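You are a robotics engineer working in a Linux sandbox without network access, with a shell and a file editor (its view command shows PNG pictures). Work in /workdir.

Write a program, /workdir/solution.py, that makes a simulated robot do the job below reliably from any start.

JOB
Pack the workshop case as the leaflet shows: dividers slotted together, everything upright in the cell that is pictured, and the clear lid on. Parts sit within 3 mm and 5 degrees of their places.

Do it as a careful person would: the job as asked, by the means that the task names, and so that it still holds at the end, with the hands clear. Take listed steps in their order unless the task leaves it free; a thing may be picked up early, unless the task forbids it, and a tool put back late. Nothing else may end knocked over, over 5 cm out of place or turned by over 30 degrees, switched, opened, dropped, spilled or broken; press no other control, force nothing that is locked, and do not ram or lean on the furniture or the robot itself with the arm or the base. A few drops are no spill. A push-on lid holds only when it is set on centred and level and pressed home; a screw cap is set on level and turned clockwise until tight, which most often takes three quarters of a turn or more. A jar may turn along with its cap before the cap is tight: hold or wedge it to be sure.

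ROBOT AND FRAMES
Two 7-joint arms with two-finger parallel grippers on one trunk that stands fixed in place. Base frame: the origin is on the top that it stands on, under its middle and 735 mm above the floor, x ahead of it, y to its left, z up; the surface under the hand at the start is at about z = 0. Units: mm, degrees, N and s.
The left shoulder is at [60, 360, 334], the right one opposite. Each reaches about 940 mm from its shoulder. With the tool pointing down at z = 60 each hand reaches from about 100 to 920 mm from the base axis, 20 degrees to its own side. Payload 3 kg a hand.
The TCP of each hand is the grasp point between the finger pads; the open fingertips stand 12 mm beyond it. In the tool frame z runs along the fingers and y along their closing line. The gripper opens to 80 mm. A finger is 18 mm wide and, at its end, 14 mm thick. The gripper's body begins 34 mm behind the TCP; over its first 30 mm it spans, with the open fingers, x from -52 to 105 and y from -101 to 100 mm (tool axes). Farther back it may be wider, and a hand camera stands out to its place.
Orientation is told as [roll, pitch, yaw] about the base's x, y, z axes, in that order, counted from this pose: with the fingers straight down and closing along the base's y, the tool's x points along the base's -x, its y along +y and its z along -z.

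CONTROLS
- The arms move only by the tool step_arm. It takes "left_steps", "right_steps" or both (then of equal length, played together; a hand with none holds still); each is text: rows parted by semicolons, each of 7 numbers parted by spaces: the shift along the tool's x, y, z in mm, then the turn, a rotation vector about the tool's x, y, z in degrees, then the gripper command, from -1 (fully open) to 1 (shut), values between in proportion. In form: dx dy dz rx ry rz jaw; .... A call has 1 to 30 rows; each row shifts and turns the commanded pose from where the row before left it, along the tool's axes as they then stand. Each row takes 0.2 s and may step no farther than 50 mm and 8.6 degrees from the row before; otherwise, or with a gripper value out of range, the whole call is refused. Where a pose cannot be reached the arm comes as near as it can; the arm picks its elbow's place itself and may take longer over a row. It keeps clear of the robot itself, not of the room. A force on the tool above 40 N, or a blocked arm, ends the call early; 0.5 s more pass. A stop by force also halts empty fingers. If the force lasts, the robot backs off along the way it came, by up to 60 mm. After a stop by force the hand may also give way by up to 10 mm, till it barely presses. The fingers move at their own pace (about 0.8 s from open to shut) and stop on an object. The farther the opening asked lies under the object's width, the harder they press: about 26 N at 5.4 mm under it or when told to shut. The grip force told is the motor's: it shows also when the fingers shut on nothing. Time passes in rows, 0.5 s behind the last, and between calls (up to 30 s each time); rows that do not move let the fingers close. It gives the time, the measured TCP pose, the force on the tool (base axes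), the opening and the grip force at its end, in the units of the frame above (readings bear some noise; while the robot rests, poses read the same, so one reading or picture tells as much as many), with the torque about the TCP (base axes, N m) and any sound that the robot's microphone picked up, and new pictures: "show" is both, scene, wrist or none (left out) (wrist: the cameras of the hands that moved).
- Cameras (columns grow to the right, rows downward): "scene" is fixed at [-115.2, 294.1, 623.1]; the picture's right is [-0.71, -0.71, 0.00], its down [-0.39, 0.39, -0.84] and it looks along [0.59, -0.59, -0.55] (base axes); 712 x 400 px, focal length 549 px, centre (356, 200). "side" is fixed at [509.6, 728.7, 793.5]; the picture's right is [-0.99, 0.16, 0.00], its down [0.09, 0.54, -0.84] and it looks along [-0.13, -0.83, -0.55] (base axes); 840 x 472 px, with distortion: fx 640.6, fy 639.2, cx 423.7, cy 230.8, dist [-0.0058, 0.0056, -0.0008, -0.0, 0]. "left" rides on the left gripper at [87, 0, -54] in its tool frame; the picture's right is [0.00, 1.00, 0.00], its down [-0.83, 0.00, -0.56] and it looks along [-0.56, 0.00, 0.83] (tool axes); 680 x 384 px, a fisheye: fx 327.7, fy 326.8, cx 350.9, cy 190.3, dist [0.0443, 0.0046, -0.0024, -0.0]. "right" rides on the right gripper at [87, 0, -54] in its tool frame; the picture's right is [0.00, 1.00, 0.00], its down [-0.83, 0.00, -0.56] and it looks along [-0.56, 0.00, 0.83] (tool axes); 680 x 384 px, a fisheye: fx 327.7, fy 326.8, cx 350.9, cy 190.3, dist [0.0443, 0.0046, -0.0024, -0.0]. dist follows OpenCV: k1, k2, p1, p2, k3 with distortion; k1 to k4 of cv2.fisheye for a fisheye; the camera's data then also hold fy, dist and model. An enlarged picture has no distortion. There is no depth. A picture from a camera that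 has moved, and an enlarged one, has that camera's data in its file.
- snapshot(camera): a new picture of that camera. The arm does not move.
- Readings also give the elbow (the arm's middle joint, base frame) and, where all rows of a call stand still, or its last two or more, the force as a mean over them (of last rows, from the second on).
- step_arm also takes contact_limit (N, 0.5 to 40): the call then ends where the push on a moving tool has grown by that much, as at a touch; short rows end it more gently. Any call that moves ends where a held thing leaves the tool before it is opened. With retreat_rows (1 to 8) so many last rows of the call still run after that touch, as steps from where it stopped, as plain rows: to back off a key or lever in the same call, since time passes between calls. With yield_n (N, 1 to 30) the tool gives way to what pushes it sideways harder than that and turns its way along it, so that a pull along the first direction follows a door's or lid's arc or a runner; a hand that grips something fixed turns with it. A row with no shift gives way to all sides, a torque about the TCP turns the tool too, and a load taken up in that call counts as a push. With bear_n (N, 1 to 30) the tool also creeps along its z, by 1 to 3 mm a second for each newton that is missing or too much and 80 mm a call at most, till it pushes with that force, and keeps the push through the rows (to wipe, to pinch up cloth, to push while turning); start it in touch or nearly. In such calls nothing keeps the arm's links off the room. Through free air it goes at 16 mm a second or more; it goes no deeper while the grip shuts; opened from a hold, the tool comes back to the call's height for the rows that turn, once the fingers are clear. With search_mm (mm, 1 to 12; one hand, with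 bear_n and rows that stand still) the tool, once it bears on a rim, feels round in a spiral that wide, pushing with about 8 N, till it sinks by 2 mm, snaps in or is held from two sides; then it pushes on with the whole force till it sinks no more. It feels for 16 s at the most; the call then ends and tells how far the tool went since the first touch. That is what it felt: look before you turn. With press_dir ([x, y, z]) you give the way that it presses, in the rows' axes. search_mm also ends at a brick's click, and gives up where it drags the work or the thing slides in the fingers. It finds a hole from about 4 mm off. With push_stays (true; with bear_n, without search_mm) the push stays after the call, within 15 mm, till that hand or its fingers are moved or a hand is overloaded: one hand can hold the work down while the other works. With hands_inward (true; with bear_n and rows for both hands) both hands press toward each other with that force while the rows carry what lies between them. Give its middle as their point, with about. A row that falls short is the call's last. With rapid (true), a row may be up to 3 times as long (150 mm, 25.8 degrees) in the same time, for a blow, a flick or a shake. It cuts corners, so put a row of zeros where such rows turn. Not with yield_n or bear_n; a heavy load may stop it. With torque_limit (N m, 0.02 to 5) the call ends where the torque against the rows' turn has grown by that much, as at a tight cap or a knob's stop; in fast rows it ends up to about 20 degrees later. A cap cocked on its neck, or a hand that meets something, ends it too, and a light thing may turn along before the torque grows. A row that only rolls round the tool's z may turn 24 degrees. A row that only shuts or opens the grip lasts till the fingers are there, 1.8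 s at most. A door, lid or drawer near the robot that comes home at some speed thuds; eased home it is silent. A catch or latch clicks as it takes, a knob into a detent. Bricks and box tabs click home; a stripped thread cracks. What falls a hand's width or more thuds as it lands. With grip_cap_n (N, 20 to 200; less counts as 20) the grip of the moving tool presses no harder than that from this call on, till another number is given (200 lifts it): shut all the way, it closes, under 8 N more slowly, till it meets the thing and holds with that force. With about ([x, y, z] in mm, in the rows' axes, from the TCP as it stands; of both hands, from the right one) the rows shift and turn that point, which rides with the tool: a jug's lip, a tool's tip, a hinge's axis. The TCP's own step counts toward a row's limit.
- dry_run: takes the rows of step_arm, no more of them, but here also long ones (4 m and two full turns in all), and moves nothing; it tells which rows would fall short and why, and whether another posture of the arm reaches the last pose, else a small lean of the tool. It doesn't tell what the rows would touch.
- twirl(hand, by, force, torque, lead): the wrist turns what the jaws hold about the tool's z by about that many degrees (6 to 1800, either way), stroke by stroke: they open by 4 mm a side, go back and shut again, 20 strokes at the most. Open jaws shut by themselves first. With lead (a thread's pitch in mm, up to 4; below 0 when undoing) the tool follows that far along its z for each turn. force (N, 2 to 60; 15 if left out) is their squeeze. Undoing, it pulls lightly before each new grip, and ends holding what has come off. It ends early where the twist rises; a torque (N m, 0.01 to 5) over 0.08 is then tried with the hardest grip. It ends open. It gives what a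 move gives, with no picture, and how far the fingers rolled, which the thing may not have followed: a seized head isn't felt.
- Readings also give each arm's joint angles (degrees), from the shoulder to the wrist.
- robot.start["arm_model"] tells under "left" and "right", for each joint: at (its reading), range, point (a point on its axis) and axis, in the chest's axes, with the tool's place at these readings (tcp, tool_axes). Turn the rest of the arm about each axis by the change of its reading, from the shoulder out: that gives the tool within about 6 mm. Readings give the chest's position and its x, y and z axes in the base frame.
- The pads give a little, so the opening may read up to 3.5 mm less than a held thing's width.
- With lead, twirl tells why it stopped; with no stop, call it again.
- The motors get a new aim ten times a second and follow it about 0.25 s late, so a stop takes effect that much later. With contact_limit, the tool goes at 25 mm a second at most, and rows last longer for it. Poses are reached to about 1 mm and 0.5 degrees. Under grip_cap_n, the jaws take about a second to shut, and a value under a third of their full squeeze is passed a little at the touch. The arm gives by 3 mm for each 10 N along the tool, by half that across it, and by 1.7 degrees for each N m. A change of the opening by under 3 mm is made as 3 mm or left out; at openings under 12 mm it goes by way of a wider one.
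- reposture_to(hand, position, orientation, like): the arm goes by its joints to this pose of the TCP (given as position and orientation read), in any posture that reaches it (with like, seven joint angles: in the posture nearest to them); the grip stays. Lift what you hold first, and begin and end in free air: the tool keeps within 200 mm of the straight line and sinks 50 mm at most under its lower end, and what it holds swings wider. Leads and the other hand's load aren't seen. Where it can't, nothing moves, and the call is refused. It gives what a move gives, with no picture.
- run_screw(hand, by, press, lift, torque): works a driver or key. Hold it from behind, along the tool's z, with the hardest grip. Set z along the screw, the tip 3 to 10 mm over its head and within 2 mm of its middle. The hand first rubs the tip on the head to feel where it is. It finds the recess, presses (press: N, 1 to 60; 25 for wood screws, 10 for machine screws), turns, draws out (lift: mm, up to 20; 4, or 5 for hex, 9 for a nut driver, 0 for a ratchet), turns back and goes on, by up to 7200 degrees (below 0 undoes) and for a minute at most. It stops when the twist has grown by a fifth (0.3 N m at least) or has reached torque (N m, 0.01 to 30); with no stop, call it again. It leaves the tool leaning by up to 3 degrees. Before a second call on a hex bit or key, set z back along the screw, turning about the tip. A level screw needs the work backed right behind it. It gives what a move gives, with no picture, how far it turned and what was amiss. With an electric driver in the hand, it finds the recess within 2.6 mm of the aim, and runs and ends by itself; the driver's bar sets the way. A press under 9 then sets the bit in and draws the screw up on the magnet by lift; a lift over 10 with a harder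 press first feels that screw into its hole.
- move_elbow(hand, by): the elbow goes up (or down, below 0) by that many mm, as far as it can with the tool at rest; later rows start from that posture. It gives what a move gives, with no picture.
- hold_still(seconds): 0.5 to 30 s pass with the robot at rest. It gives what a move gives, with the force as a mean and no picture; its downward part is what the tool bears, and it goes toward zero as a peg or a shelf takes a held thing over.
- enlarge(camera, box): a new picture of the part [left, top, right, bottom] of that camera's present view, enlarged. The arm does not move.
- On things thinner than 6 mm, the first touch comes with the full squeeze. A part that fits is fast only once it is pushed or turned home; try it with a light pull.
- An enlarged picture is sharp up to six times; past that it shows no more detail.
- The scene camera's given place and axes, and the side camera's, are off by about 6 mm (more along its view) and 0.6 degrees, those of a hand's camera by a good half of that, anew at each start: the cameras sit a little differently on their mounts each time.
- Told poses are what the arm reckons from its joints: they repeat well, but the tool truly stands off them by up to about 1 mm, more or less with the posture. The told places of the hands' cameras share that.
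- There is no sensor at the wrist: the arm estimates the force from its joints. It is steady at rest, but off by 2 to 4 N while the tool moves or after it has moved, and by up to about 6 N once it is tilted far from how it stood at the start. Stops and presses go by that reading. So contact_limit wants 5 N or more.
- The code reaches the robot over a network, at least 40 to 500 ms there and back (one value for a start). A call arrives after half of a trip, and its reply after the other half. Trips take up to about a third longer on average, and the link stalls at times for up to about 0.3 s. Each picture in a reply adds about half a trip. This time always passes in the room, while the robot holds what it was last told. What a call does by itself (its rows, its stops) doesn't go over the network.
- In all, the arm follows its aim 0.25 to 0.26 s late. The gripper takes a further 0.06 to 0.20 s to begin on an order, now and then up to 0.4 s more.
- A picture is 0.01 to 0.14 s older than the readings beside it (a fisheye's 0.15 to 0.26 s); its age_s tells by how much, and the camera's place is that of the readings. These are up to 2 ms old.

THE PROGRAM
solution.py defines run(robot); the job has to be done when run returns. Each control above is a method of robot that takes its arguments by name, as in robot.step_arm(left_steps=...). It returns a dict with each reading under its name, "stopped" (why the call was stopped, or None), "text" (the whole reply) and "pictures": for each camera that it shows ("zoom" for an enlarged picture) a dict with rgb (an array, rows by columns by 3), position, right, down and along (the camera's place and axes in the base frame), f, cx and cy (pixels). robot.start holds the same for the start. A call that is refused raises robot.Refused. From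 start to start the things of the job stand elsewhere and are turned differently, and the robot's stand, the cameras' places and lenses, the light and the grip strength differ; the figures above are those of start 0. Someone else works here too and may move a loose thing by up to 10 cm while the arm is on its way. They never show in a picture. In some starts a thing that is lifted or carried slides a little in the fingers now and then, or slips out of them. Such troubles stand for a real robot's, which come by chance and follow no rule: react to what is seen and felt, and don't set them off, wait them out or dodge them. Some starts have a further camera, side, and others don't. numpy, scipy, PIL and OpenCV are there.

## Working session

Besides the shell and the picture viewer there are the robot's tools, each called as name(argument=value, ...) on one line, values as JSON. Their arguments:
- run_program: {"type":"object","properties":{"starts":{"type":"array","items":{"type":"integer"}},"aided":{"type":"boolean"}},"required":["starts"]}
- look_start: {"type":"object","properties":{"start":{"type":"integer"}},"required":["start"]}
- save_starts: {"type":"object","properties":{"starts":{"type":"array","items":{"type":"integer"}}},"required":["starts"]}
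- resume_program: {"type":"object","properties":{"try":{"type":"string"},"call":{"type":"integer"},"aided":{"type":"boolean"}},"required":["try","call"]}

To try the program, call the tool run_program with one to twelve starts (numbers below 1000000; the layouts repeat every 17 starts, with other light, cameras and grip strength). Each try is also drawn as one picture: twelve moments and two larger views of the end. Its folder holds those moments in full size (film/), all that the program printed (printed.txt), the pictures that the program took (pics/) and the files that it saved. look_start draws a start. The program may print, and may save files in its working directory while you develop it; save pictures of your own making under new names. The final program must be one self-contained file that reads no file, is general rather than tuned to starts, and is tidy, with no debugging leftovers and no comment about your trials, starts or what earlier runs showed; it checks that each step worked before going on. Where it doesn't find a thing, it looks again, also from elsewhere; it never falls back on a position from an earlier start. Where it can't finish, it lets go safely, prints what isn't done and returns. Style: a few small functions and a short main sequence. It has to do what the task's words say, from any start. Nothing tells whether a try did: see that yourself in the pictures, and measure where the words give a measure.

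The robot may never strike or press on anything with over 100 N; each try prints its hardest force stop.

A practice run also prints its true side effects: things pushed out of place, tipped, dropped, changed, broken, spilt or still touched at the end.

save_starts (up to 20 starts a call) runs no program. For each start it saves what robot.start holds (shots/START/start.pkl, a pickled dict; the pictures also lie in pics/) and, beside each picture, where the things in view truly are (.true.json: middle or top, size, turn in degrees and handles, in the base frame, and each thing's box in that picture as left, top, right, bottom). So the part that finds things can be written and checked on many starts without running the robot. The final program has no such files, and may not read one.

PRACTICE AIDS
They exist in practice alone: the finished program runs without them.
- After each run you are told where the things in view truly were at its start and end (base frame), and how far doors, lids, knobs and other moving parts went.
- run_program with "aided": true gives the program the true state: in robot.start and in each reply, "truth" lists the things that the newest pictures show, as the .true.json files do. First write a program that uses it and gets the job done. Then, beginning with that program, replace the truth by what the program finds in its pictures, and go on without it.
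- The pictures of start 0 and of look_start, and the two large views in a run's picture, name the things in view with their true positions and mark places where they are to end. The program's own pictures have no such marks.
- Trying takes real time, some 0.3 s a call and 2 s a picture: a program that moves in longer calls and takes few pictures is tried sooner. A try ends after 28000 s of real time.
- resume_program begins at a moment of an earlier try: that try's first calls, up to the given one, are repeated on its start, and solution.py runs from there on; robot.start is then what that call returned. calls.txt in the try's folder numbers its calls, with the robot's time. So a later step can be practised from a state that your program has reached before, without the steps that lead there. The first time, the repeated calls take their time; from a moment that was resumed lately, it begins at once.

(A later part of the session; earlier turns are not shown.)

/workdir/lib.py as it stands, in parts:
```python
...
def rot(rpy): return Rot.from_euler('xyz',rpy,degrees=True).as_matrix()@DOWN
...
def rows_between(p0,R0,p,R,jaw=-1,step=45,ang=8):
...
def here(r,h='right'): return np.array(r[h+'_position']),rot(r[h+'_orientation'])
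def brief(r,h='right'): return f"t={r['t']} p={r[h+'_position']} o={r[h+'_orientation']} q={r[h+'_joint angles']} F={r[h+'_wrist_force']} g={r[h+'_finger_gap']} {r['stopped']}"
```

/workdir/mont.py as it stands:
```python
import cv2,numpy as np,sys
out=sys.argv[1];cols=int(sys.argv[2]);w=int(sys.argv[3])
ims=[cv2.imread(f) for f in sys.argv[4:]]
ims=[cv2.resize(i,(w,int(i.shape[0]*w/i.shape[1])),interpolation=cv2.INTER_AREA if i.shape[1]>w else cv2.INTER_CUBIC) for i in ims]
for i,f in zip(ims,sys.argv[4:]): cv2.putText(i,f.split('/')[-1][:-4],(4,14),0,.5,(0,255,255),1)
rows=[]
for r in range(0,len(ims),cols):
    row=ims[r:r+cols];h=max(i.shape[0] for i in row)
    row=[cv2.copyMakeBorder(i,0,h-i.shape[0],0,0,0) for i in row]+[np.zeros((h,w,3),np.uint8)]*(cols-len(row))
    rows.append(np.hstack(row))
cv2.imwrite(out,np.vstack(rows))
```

View /workdir/v/a.png

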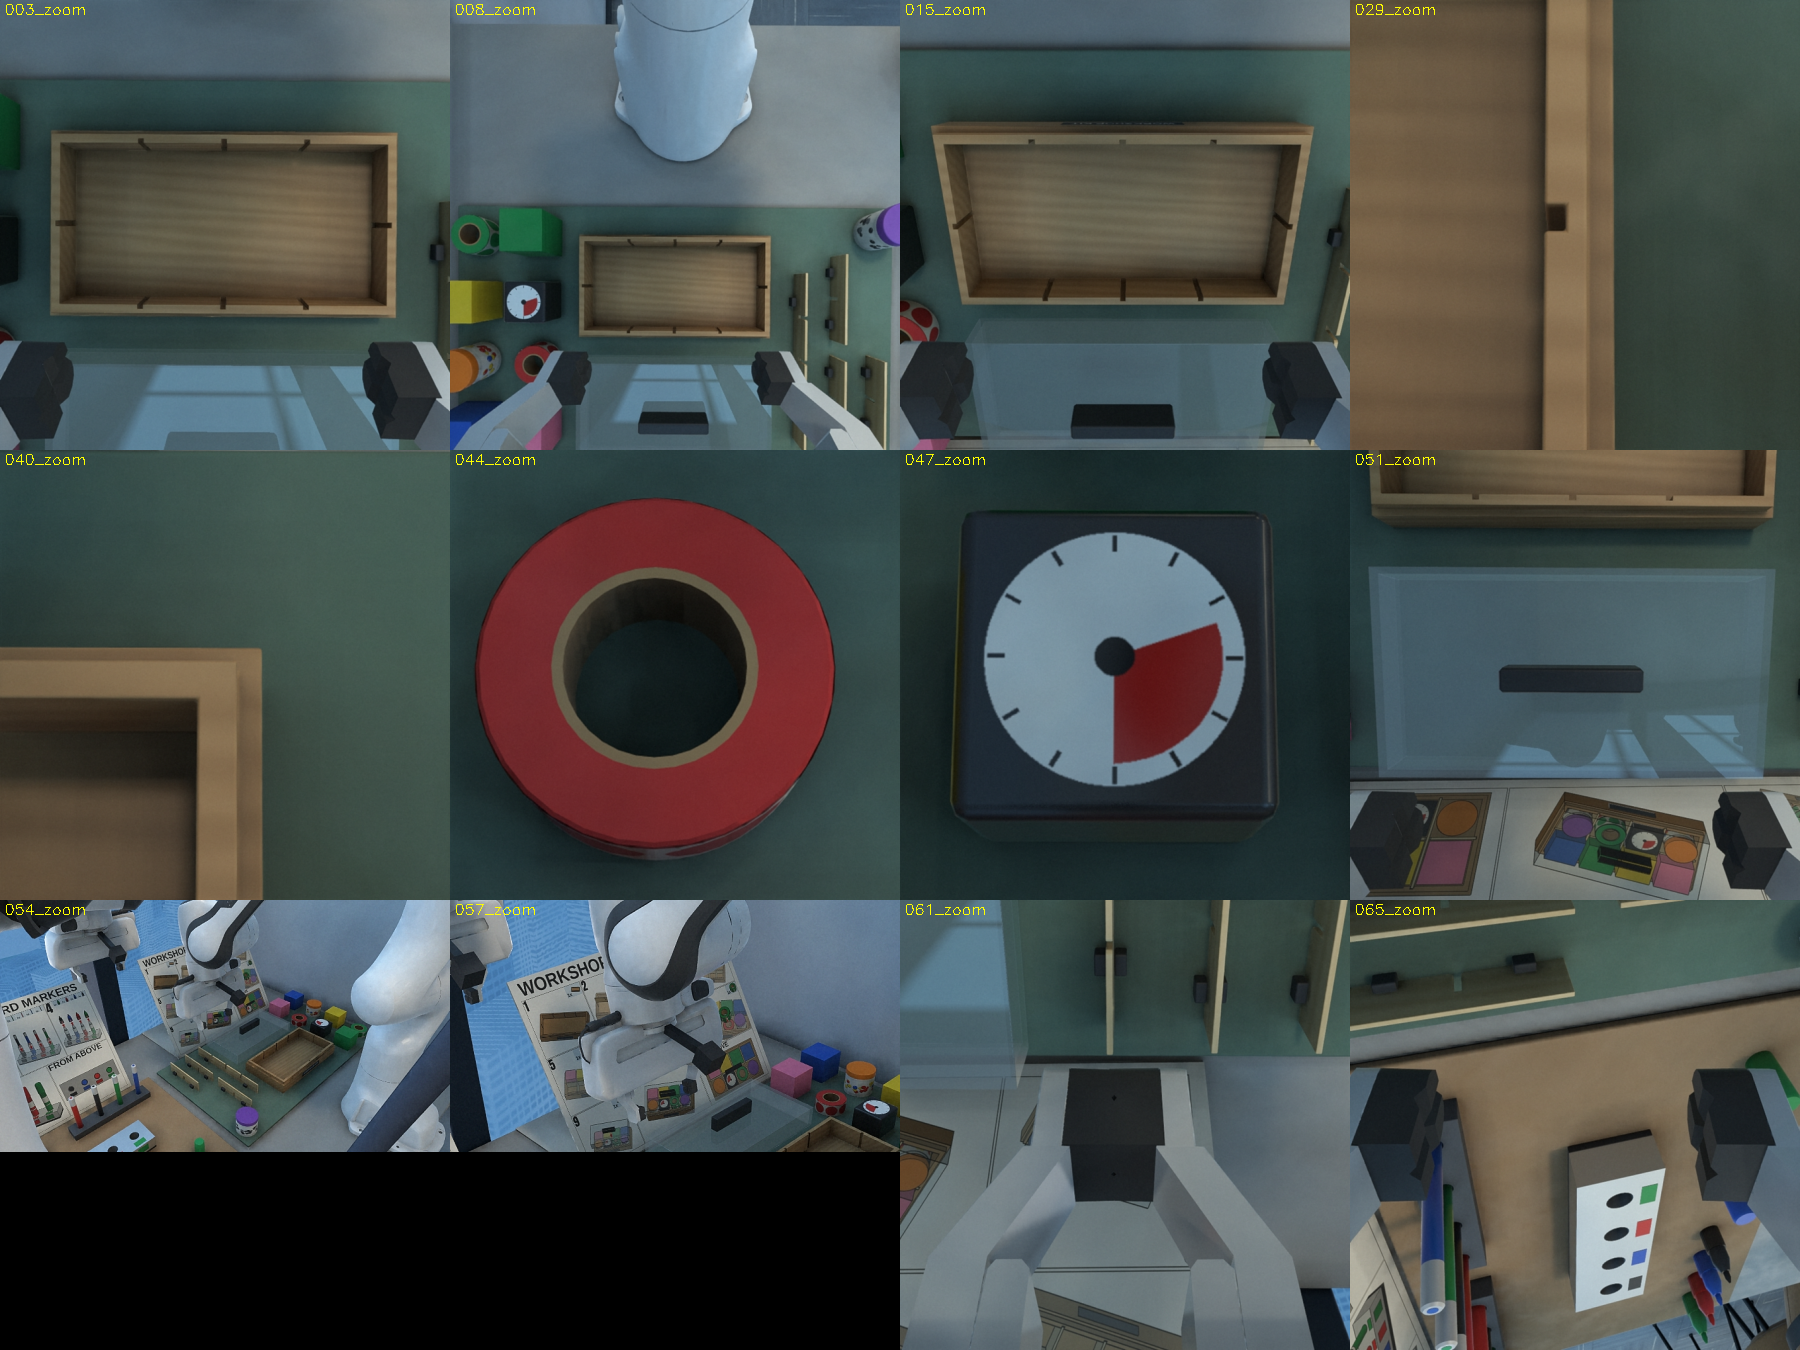

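View /workdir/v/b.png

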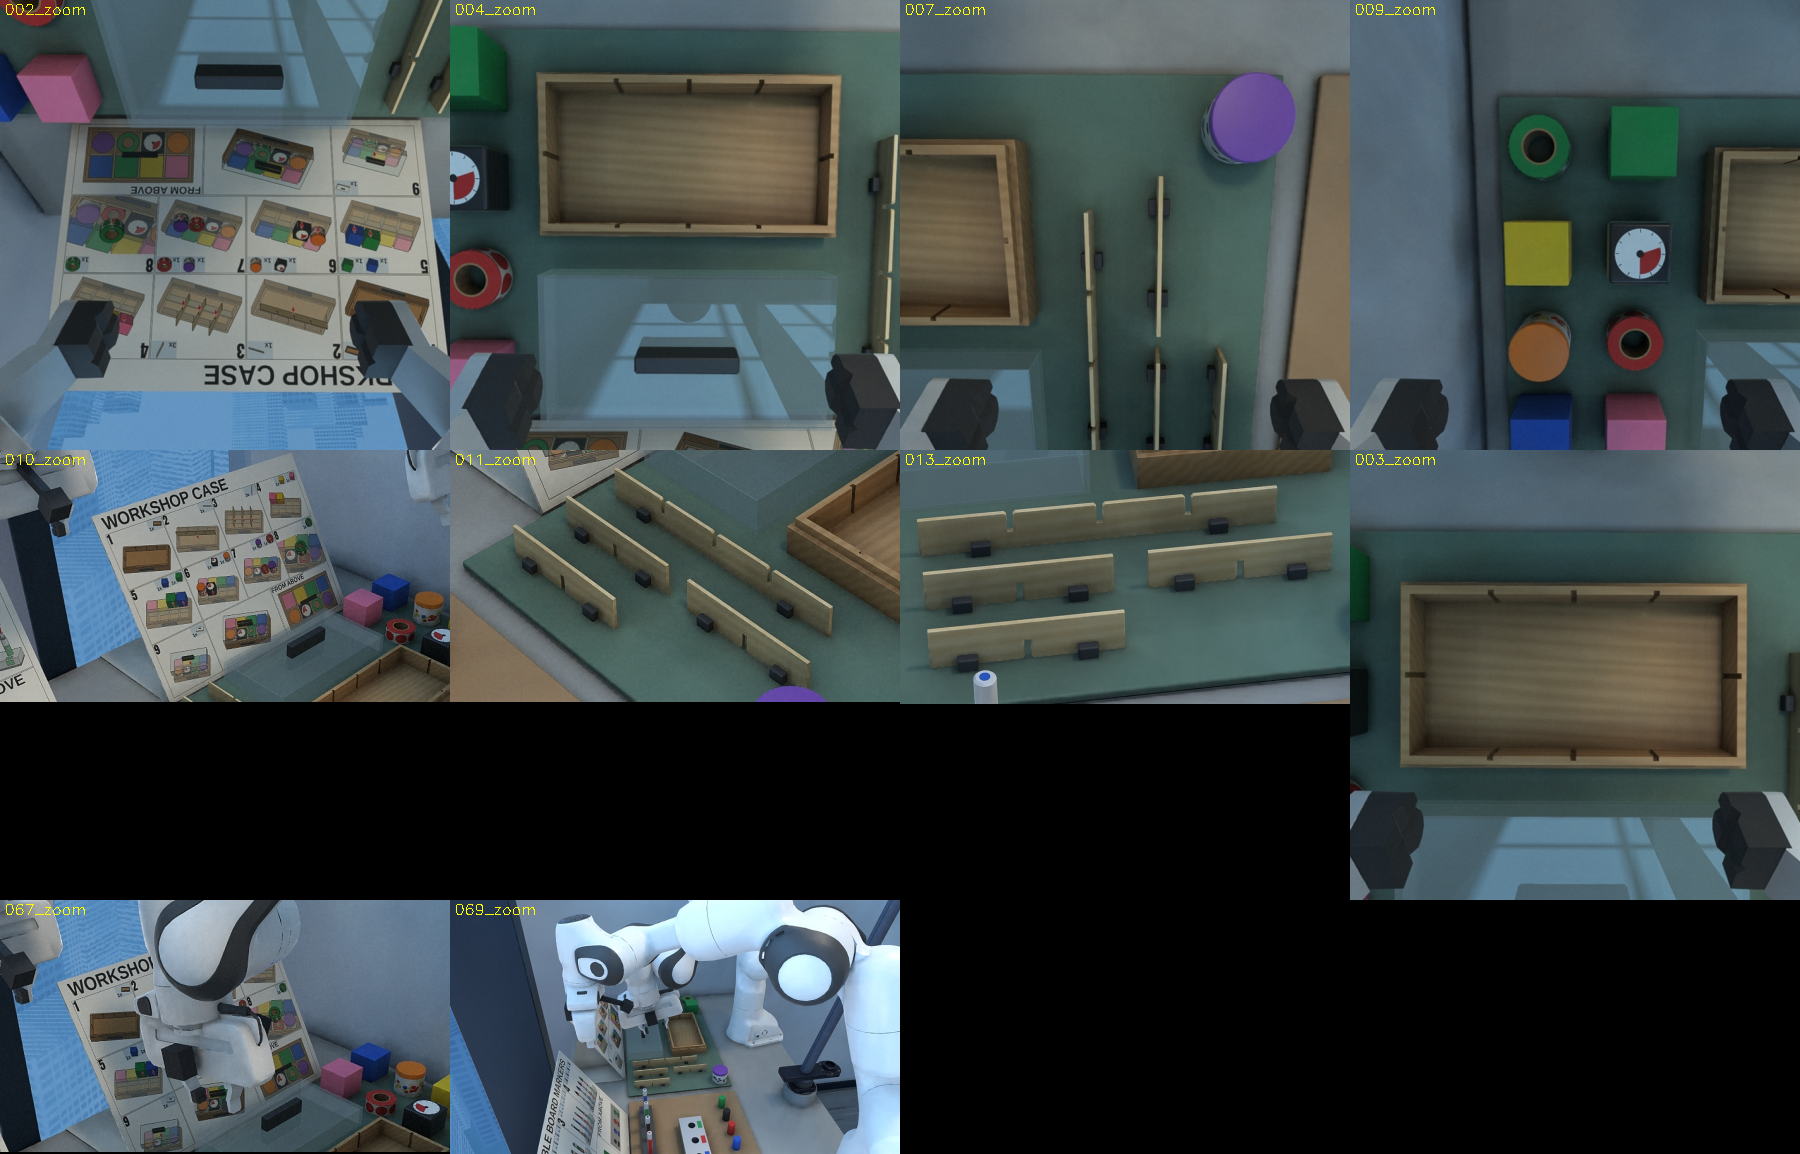

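```bash
cd /workdir; tail -25 runs/008_start0/solution.py; cat runs/008_start0/printed.txt | cut -c1-250 | head -30; python3 mont.py v/a.png 2 840 runs/008_start0/pics/0{08,12,14}_zoom.png runs/005_start0/pics/067_zoom.png; grep -h -A3 -i "dry\|fall short" runs/007_start1/printed.txt | cut -c1-600 | head -20
```

```text
    S={'r':robot.start}
    def go(h,p,o,jaw=-1,step=45,**kw):
        p0,R0=here(S['r'],h);rows=rows_between(p0,R0,p,rot(o),jaw,step)
        for i in range(0,len(rows),30):
            S['r']=robot.step_arm(**{h+'_steps':';'.join(rows[i:i+30])},**kw)
        print(h,p,o,brief(S['r'],h))
    def z(cam,box):
        S['r']=robot.hold_still(seconds=1);robot.enlarge(camera=cam,box=box);print('  Z',brief(S['r']))
    go('left',[400,250,330],[0,0,0])
    go('left',[400,250,330],[0,0,-90])
    go('left',[400,200,330],[0,-50,-90])
    go('right',[400,-250,270],[0,0,0])
    z('left',[200,40,500,340])
    go('right',[400,-250,270],[0,0,90],0)
    z('left',[200,40,500,340])
    z('right',[170,44,510,384])
    go('right',[400,-250,270],[0,0,0],1)
    go('left',[400,300,330],[0,0,-90])
    for th,x in ((45,335),(45,320),(45,305),(55,320),(55,300)):
        if th==0:
            go('right',[380,-290,120],[0,0,0],1);go('right',[380,-290,30],[0,0,0],1);go('right',[380,-290,10],[0,0,0],1,contact_limit=6);S['r']=robot.hold_still(seconds=.5);print(brief(S['r']));go('right',[380,-290,120],[0,0,0],1);continue
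        go('right',[x,-370,120],[0,th,0],1);go('right',[x,-370,70],[0,th,0],1)
        go('right',[x,-370,20],[0,th,0],1,step=5,contact_limit=6)
        print(S['r']['right_ft_torque'])
        go('right',[x,-370,120],[0,th,0],1)
left [400, 250, 330] [0, 0, 0] t=3.1 p=[399.6, 249.5, 330.5] o=[0.0, 0.1, 0.0] q=[20.3, -34.2, -2.2, 151.6, -1.3, 62.6, 19.2] F=[0.6, 0.2, -0.2] g=80.0 None
left [400, 250, 330] [0, 0, -90] t=7.0 p=[399.9, 250.7, 329.9] o=[-0.2, 0.0, -89.9] q=[38.7, -36.1, -19.4, 151.4, -12.5, 63.9, -61.4] F=[-0.3, 0.7, 0.4] g=80.0 None
left [400, 200, 330] [0, -50, -90] t=9.4 p=[399.5, 200.8, 329.5] o=[0.7, -50.1, -90.5] q=[57.4, -50.7, -49.8, 162.2, 17.7, 41.1, -86.9] F=[0.9, 2.6, 0.8] g=80.0 None
right [400, -250, 270] [0, 0, 0] t=11.4 p=[399.7, -249.9, 270.9] o=[-0.2, 0.0, -0.1] q=[-1.7, -31.3, 20.2, 157.3, 12.7, 53.1, 8.2] F=[0.3, -0.4, -0.5] g=80.0 None
  Z t=13.2 p=[399.5, -249.5, 270.7] o=[0.0, 0.0, 0.0] q=[-1.6, -31.3, 20.1, 157.3, 12.9, 53.1, 8.0] F=[-1.2, 0.2, -0.3] g=80.0 None
right [400, -250, 270] [0, 0, 90] t=16.9 p=[399.9, -249.8, 269.5] o=[0.0, 0.0, 90.2] q=[14.6, -29.4, 3.4, 157.6, 2.1, 51.8, -73.9] F=[0.7, -0.8, -0.5] g=40.0 None
  Z t=18.7 p=[399.9, -249.9, 269.5] o=[0.0, 0.0, 90.0] q=[14.6, -29.4, 3.5, 157.6, 2.2, 51.8, -73.7] F=[0.7, -0.8, -0.5] g=40.0 None
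  Z t=21.0 p=[399.9, -249.9, 269.5] o=[0.0, 0.0, 90.0] q=[14.6, -29.4, 3.5, 157.6, 2.2, 51.8, -73.7] F=[0.7, -0.9, -0.5] g=40.0 None
right [400, -250, 270] [0, 0, 0] t=24.7 p=[400.0, -250.5, 269.4] o=[0.0, 0.1, -0.1] q=[-1.4, -31.0, 19.8, 157.4, 12.6, 52.8, 8.0] F=[0.7, -0.4, 0.5] g=0.0 None
left [400, 300, 330] [0, 0, -90] t=26.9 p=[400.7, 299.6, 329.7] o=[-0.2, -0.1, -90.1] q=[34.4, -39.3, -22.4, 152.8, -15.3, 65.3, -66.9] F=[-0.9, -0.3, 0.5] g=80.0 None
right [335, -370, 120] [0, 45, 0] t=29.1 p=[335.3, -369.3, 119.9] o=[-0.2, 44.9, -0.2] q=[-11.9, 6.6, 10.4, 147.7, -2.1, 70.7, 0.6] F=[-2.1, -0.8, -0.7] g=0.0 None
right [335, -370, 70] [0, 45, 0] t=30.4 p=[334.8, -370.4, 69.5] o=[0.3, 45.2, 0.1] q=[-11.7, 15.4, 9.5, 146.7, -3.8, 63.3, 1.6] F=[-1.3, -0.9, 0.4] g=0.0 None
right [335, -370, 20] [0, 45, 0] t=32.5 p=[335.3, -370.3, 46.0] o=[0.3, 44.9, 0.1] q=[-11.7, 19.5, 9.2, 146.1, -4.7, 59.7, 2.4] F=[-1.1, -1.1, -0.5] g=0.0 stopped in row 7 (right hand): the force on the tool changed by as much as was asked; the comma
[-0.12, -0.04, -0.04]
right [335, -370, 120] [0, 45, 0] t=33.9 p=[335.1, -369.6, 119.6] o=[-0.2, 45.1, -0.2] q=[-11.7, 6.8, 10.2, 147.6, -2.2, 70.8, 0.6] F=[-1.3, -1.7, -1.7] g=0.0 None
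right [320, -370, 120] [0, 45, 0] t=34.9 p=[319.9, -369.6, 120.5] o=[-0.2, 44.9, -0.1] q=[-11.7, 4.5, 10.2, 150.6, -1.9, 69.8, 0.2] F=[-0.4, -0.3, 0.4] g=0.0 None
right [320, -370, 70] [0, 45, 0] t=36.1 p=[319.7, -370.2, 69.7] o=[-0.3, 45.1, -0.2] q=[-11.5, 13.7, 9.4, 149.6, -3.9, 62.0, 1.8] F=[-1.6, -0.3, -1.1] g=0.0 None
right [320, -370, 20] [0, 45, 0] t=38.8 p=[320.0, -370.2, 32.1] o=[0.3, 44.6, 0.2] q=[-11.2, 20.5, 8.5, 148.4, -5.2, 56.0, 2.5] F=[-1.8, 0.1, -0.4] g=0.0 stopped in row 10 (right hand): the force on the tool changed by as much as was asked; the comma
[0.04, -0.13, 0.04]
right [320, -370, 120] [0, 45, 0] t=40.1 p=[320.4, -370.1, 119.8] o=[-0.2, 44.9, -0.2] q=[-11.4, 4.8, 9.7, 150.4, -1.9, 69.8, 0.2] F=[-1.5, -0.3, -0.3] g=0.0 None
right [305, -370, 120] [0, 45, 0] t=41.1 p=[305.0, -370.0, 119.8] o=[0.4, 45.6, 0.2] q=[-11.4, 3.3, 9.7, 152.8, -1.6, 69.5, -0.5] F=[-1.0, -0.1, -0.6] g=0.0 None
right [305, -370, 70] [0, 45, 0] t=42.3 p=[305.1, -369.9, 69.4] o=[0.0, 45.0, 0.4] q=[-11.1, 12.2, 9.1, 152.3, -3.8, 60.6, 1.3] F=[-1.1, -0.5, 0.1] g=0.0 None
right [305, -370, 20] [0, 45, 0] t=44.8 p=[305.6, -369.9, 38.5] o=[-0.1, 44.8, -0.2] q=[-10.9, 18.2, 8.3, 151.2, -4.7, 55.8, 2.5] F=[-1.2, -1.8, -0.9] g=0.0 stopped in row 8 (right hand): the force on the tool changed by as much as was asked; the com
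[0.06, -0.02, 0.03]
right [305, -370, 120] [0, 45, 0] t=46.1 p=[304.7, -370.4, 120.3] o=[-0.1, 44.7, -0.2] q=[-11.1, 2.5, 9.4, 153.4, -1.5, 68.8, -0.2] F=[-1.7, 0.7, -0.3] g=0.0 None
right [320, -370, 120] [0, 55, 0] t=47.3 p=[319.9, -370.1, 120.3] o=[0.1, 55.2, 0.3] q=[-10.7, 12.1, 9.1, 143.6, -2.8, 79.7, 0.8] F=[-1.9, -0.5, -1.8] g=0.0 None
right [320, -370, 70] [0, 55, 0] t=48.6 p=[319.7, -369.9, 69.6] o=[0.0, 55.3, 0.2] q=[-10.3, 20.5, 8.4, 142.4, -4.0, 72.7, 2.1] F=[-1.4, 0.9, -0.8] g=0.0 None
right [320, -370, 20] [0, 55, 0] t=50.7 p=[321.2, -369.7, 47.3] o=[-0.1, 54.8, 0.2] q=[-10.0, 24.1, 7.9, 141.5, -4.6, 69.5, 2.6] F=[-2.7, 1.3, -1.5] g=0.0 stopped in row 6 (right hand): the force on the tool changed by as much as was asked; the comma
[-0.09, -0.14, 0.03]
right [320, -370, 120] [0, 55, 0] t=51.9 p=[319.6, -370.3, 121.1] o=[0.0, 54.7, -0.3] q=[-10.5, 11.5, 8.7, 144.1, -2.4, 79.3, 0.9] F=[-2.7, -1.2, -1.1] g=0.0 None
```

View /workdir/v/a.png

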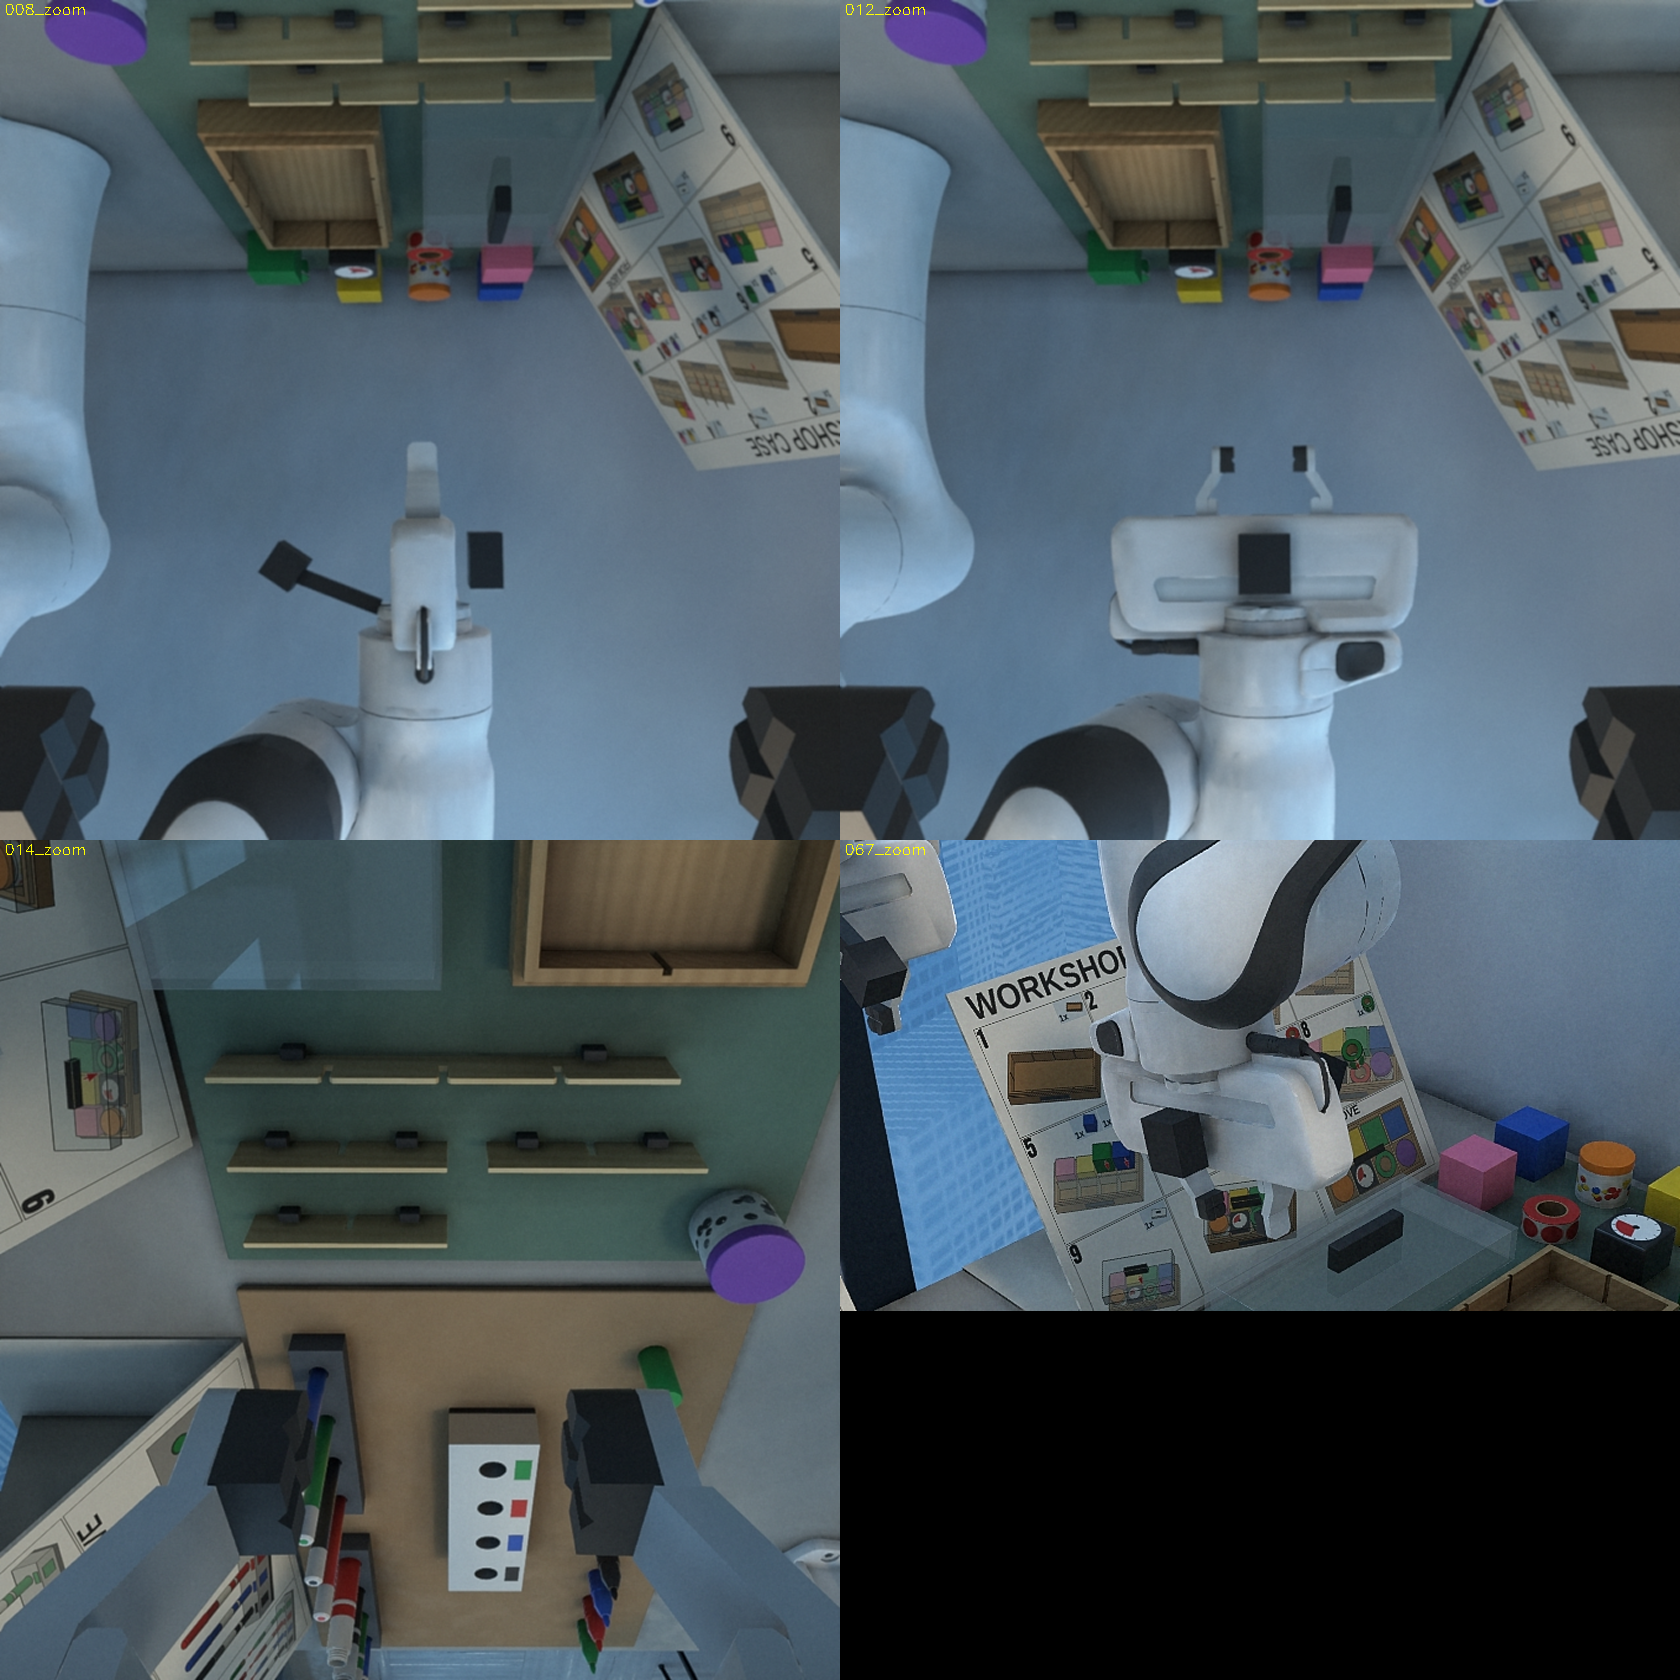

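```bash
cd /workdir; cat > body.py <<'EOF'
def run(robot):
    C={h:list(here(robot.start,h)) for h in ('left','right')}
    def go(h,p,o,jaw=-1,step=45):
        rows=rows_between(*C[h],p,rot(o),jaw,step)+['0 0 0 0 0 0 %g'%jaw]*2
        r=robot.step_arm(**{h+'_steps':';'.join(rows)});C[h]=[np.array(p,float),rot(o)]
        if r['stopped']: print(brief(r,h))
        return r
    def z(h,box):
        v=robot.enlarge(camera=h,box=box)['pictures']['zoom']
    go('left',[400,250,360],[0,0,0])
    for y in (-540,-370,-200):
        go('right',[383,y,320],[0,20,0]);z('right',[120,180,580,200])
    go('right',[400,-370,170],[0,35,0]);z('right',[130,150,570,170])
    go('right',[350,-320,170],[0,40,45]);z('right',[130,150,570,170])
    go('right',[350,-420,170],[0,40,-45]);z('right',[130,150,570,170])
    r=robot.dry_run(right_steps='0 0 -20 0 0 0 -1;10 0 0 0 0 0 -1');print({k:v for k,v in r.items() if k not in('truth','pictures')})
    r=robot.dry_run(right_steps='0 0 -20 0 0 0 -1;200 0 0 0 0 0 -1');print({k:v for k,v in r.items() if k not in('truth','pictures')})
EOF
cat lib.py body.py > solution.py
```

```text
(no output)
```

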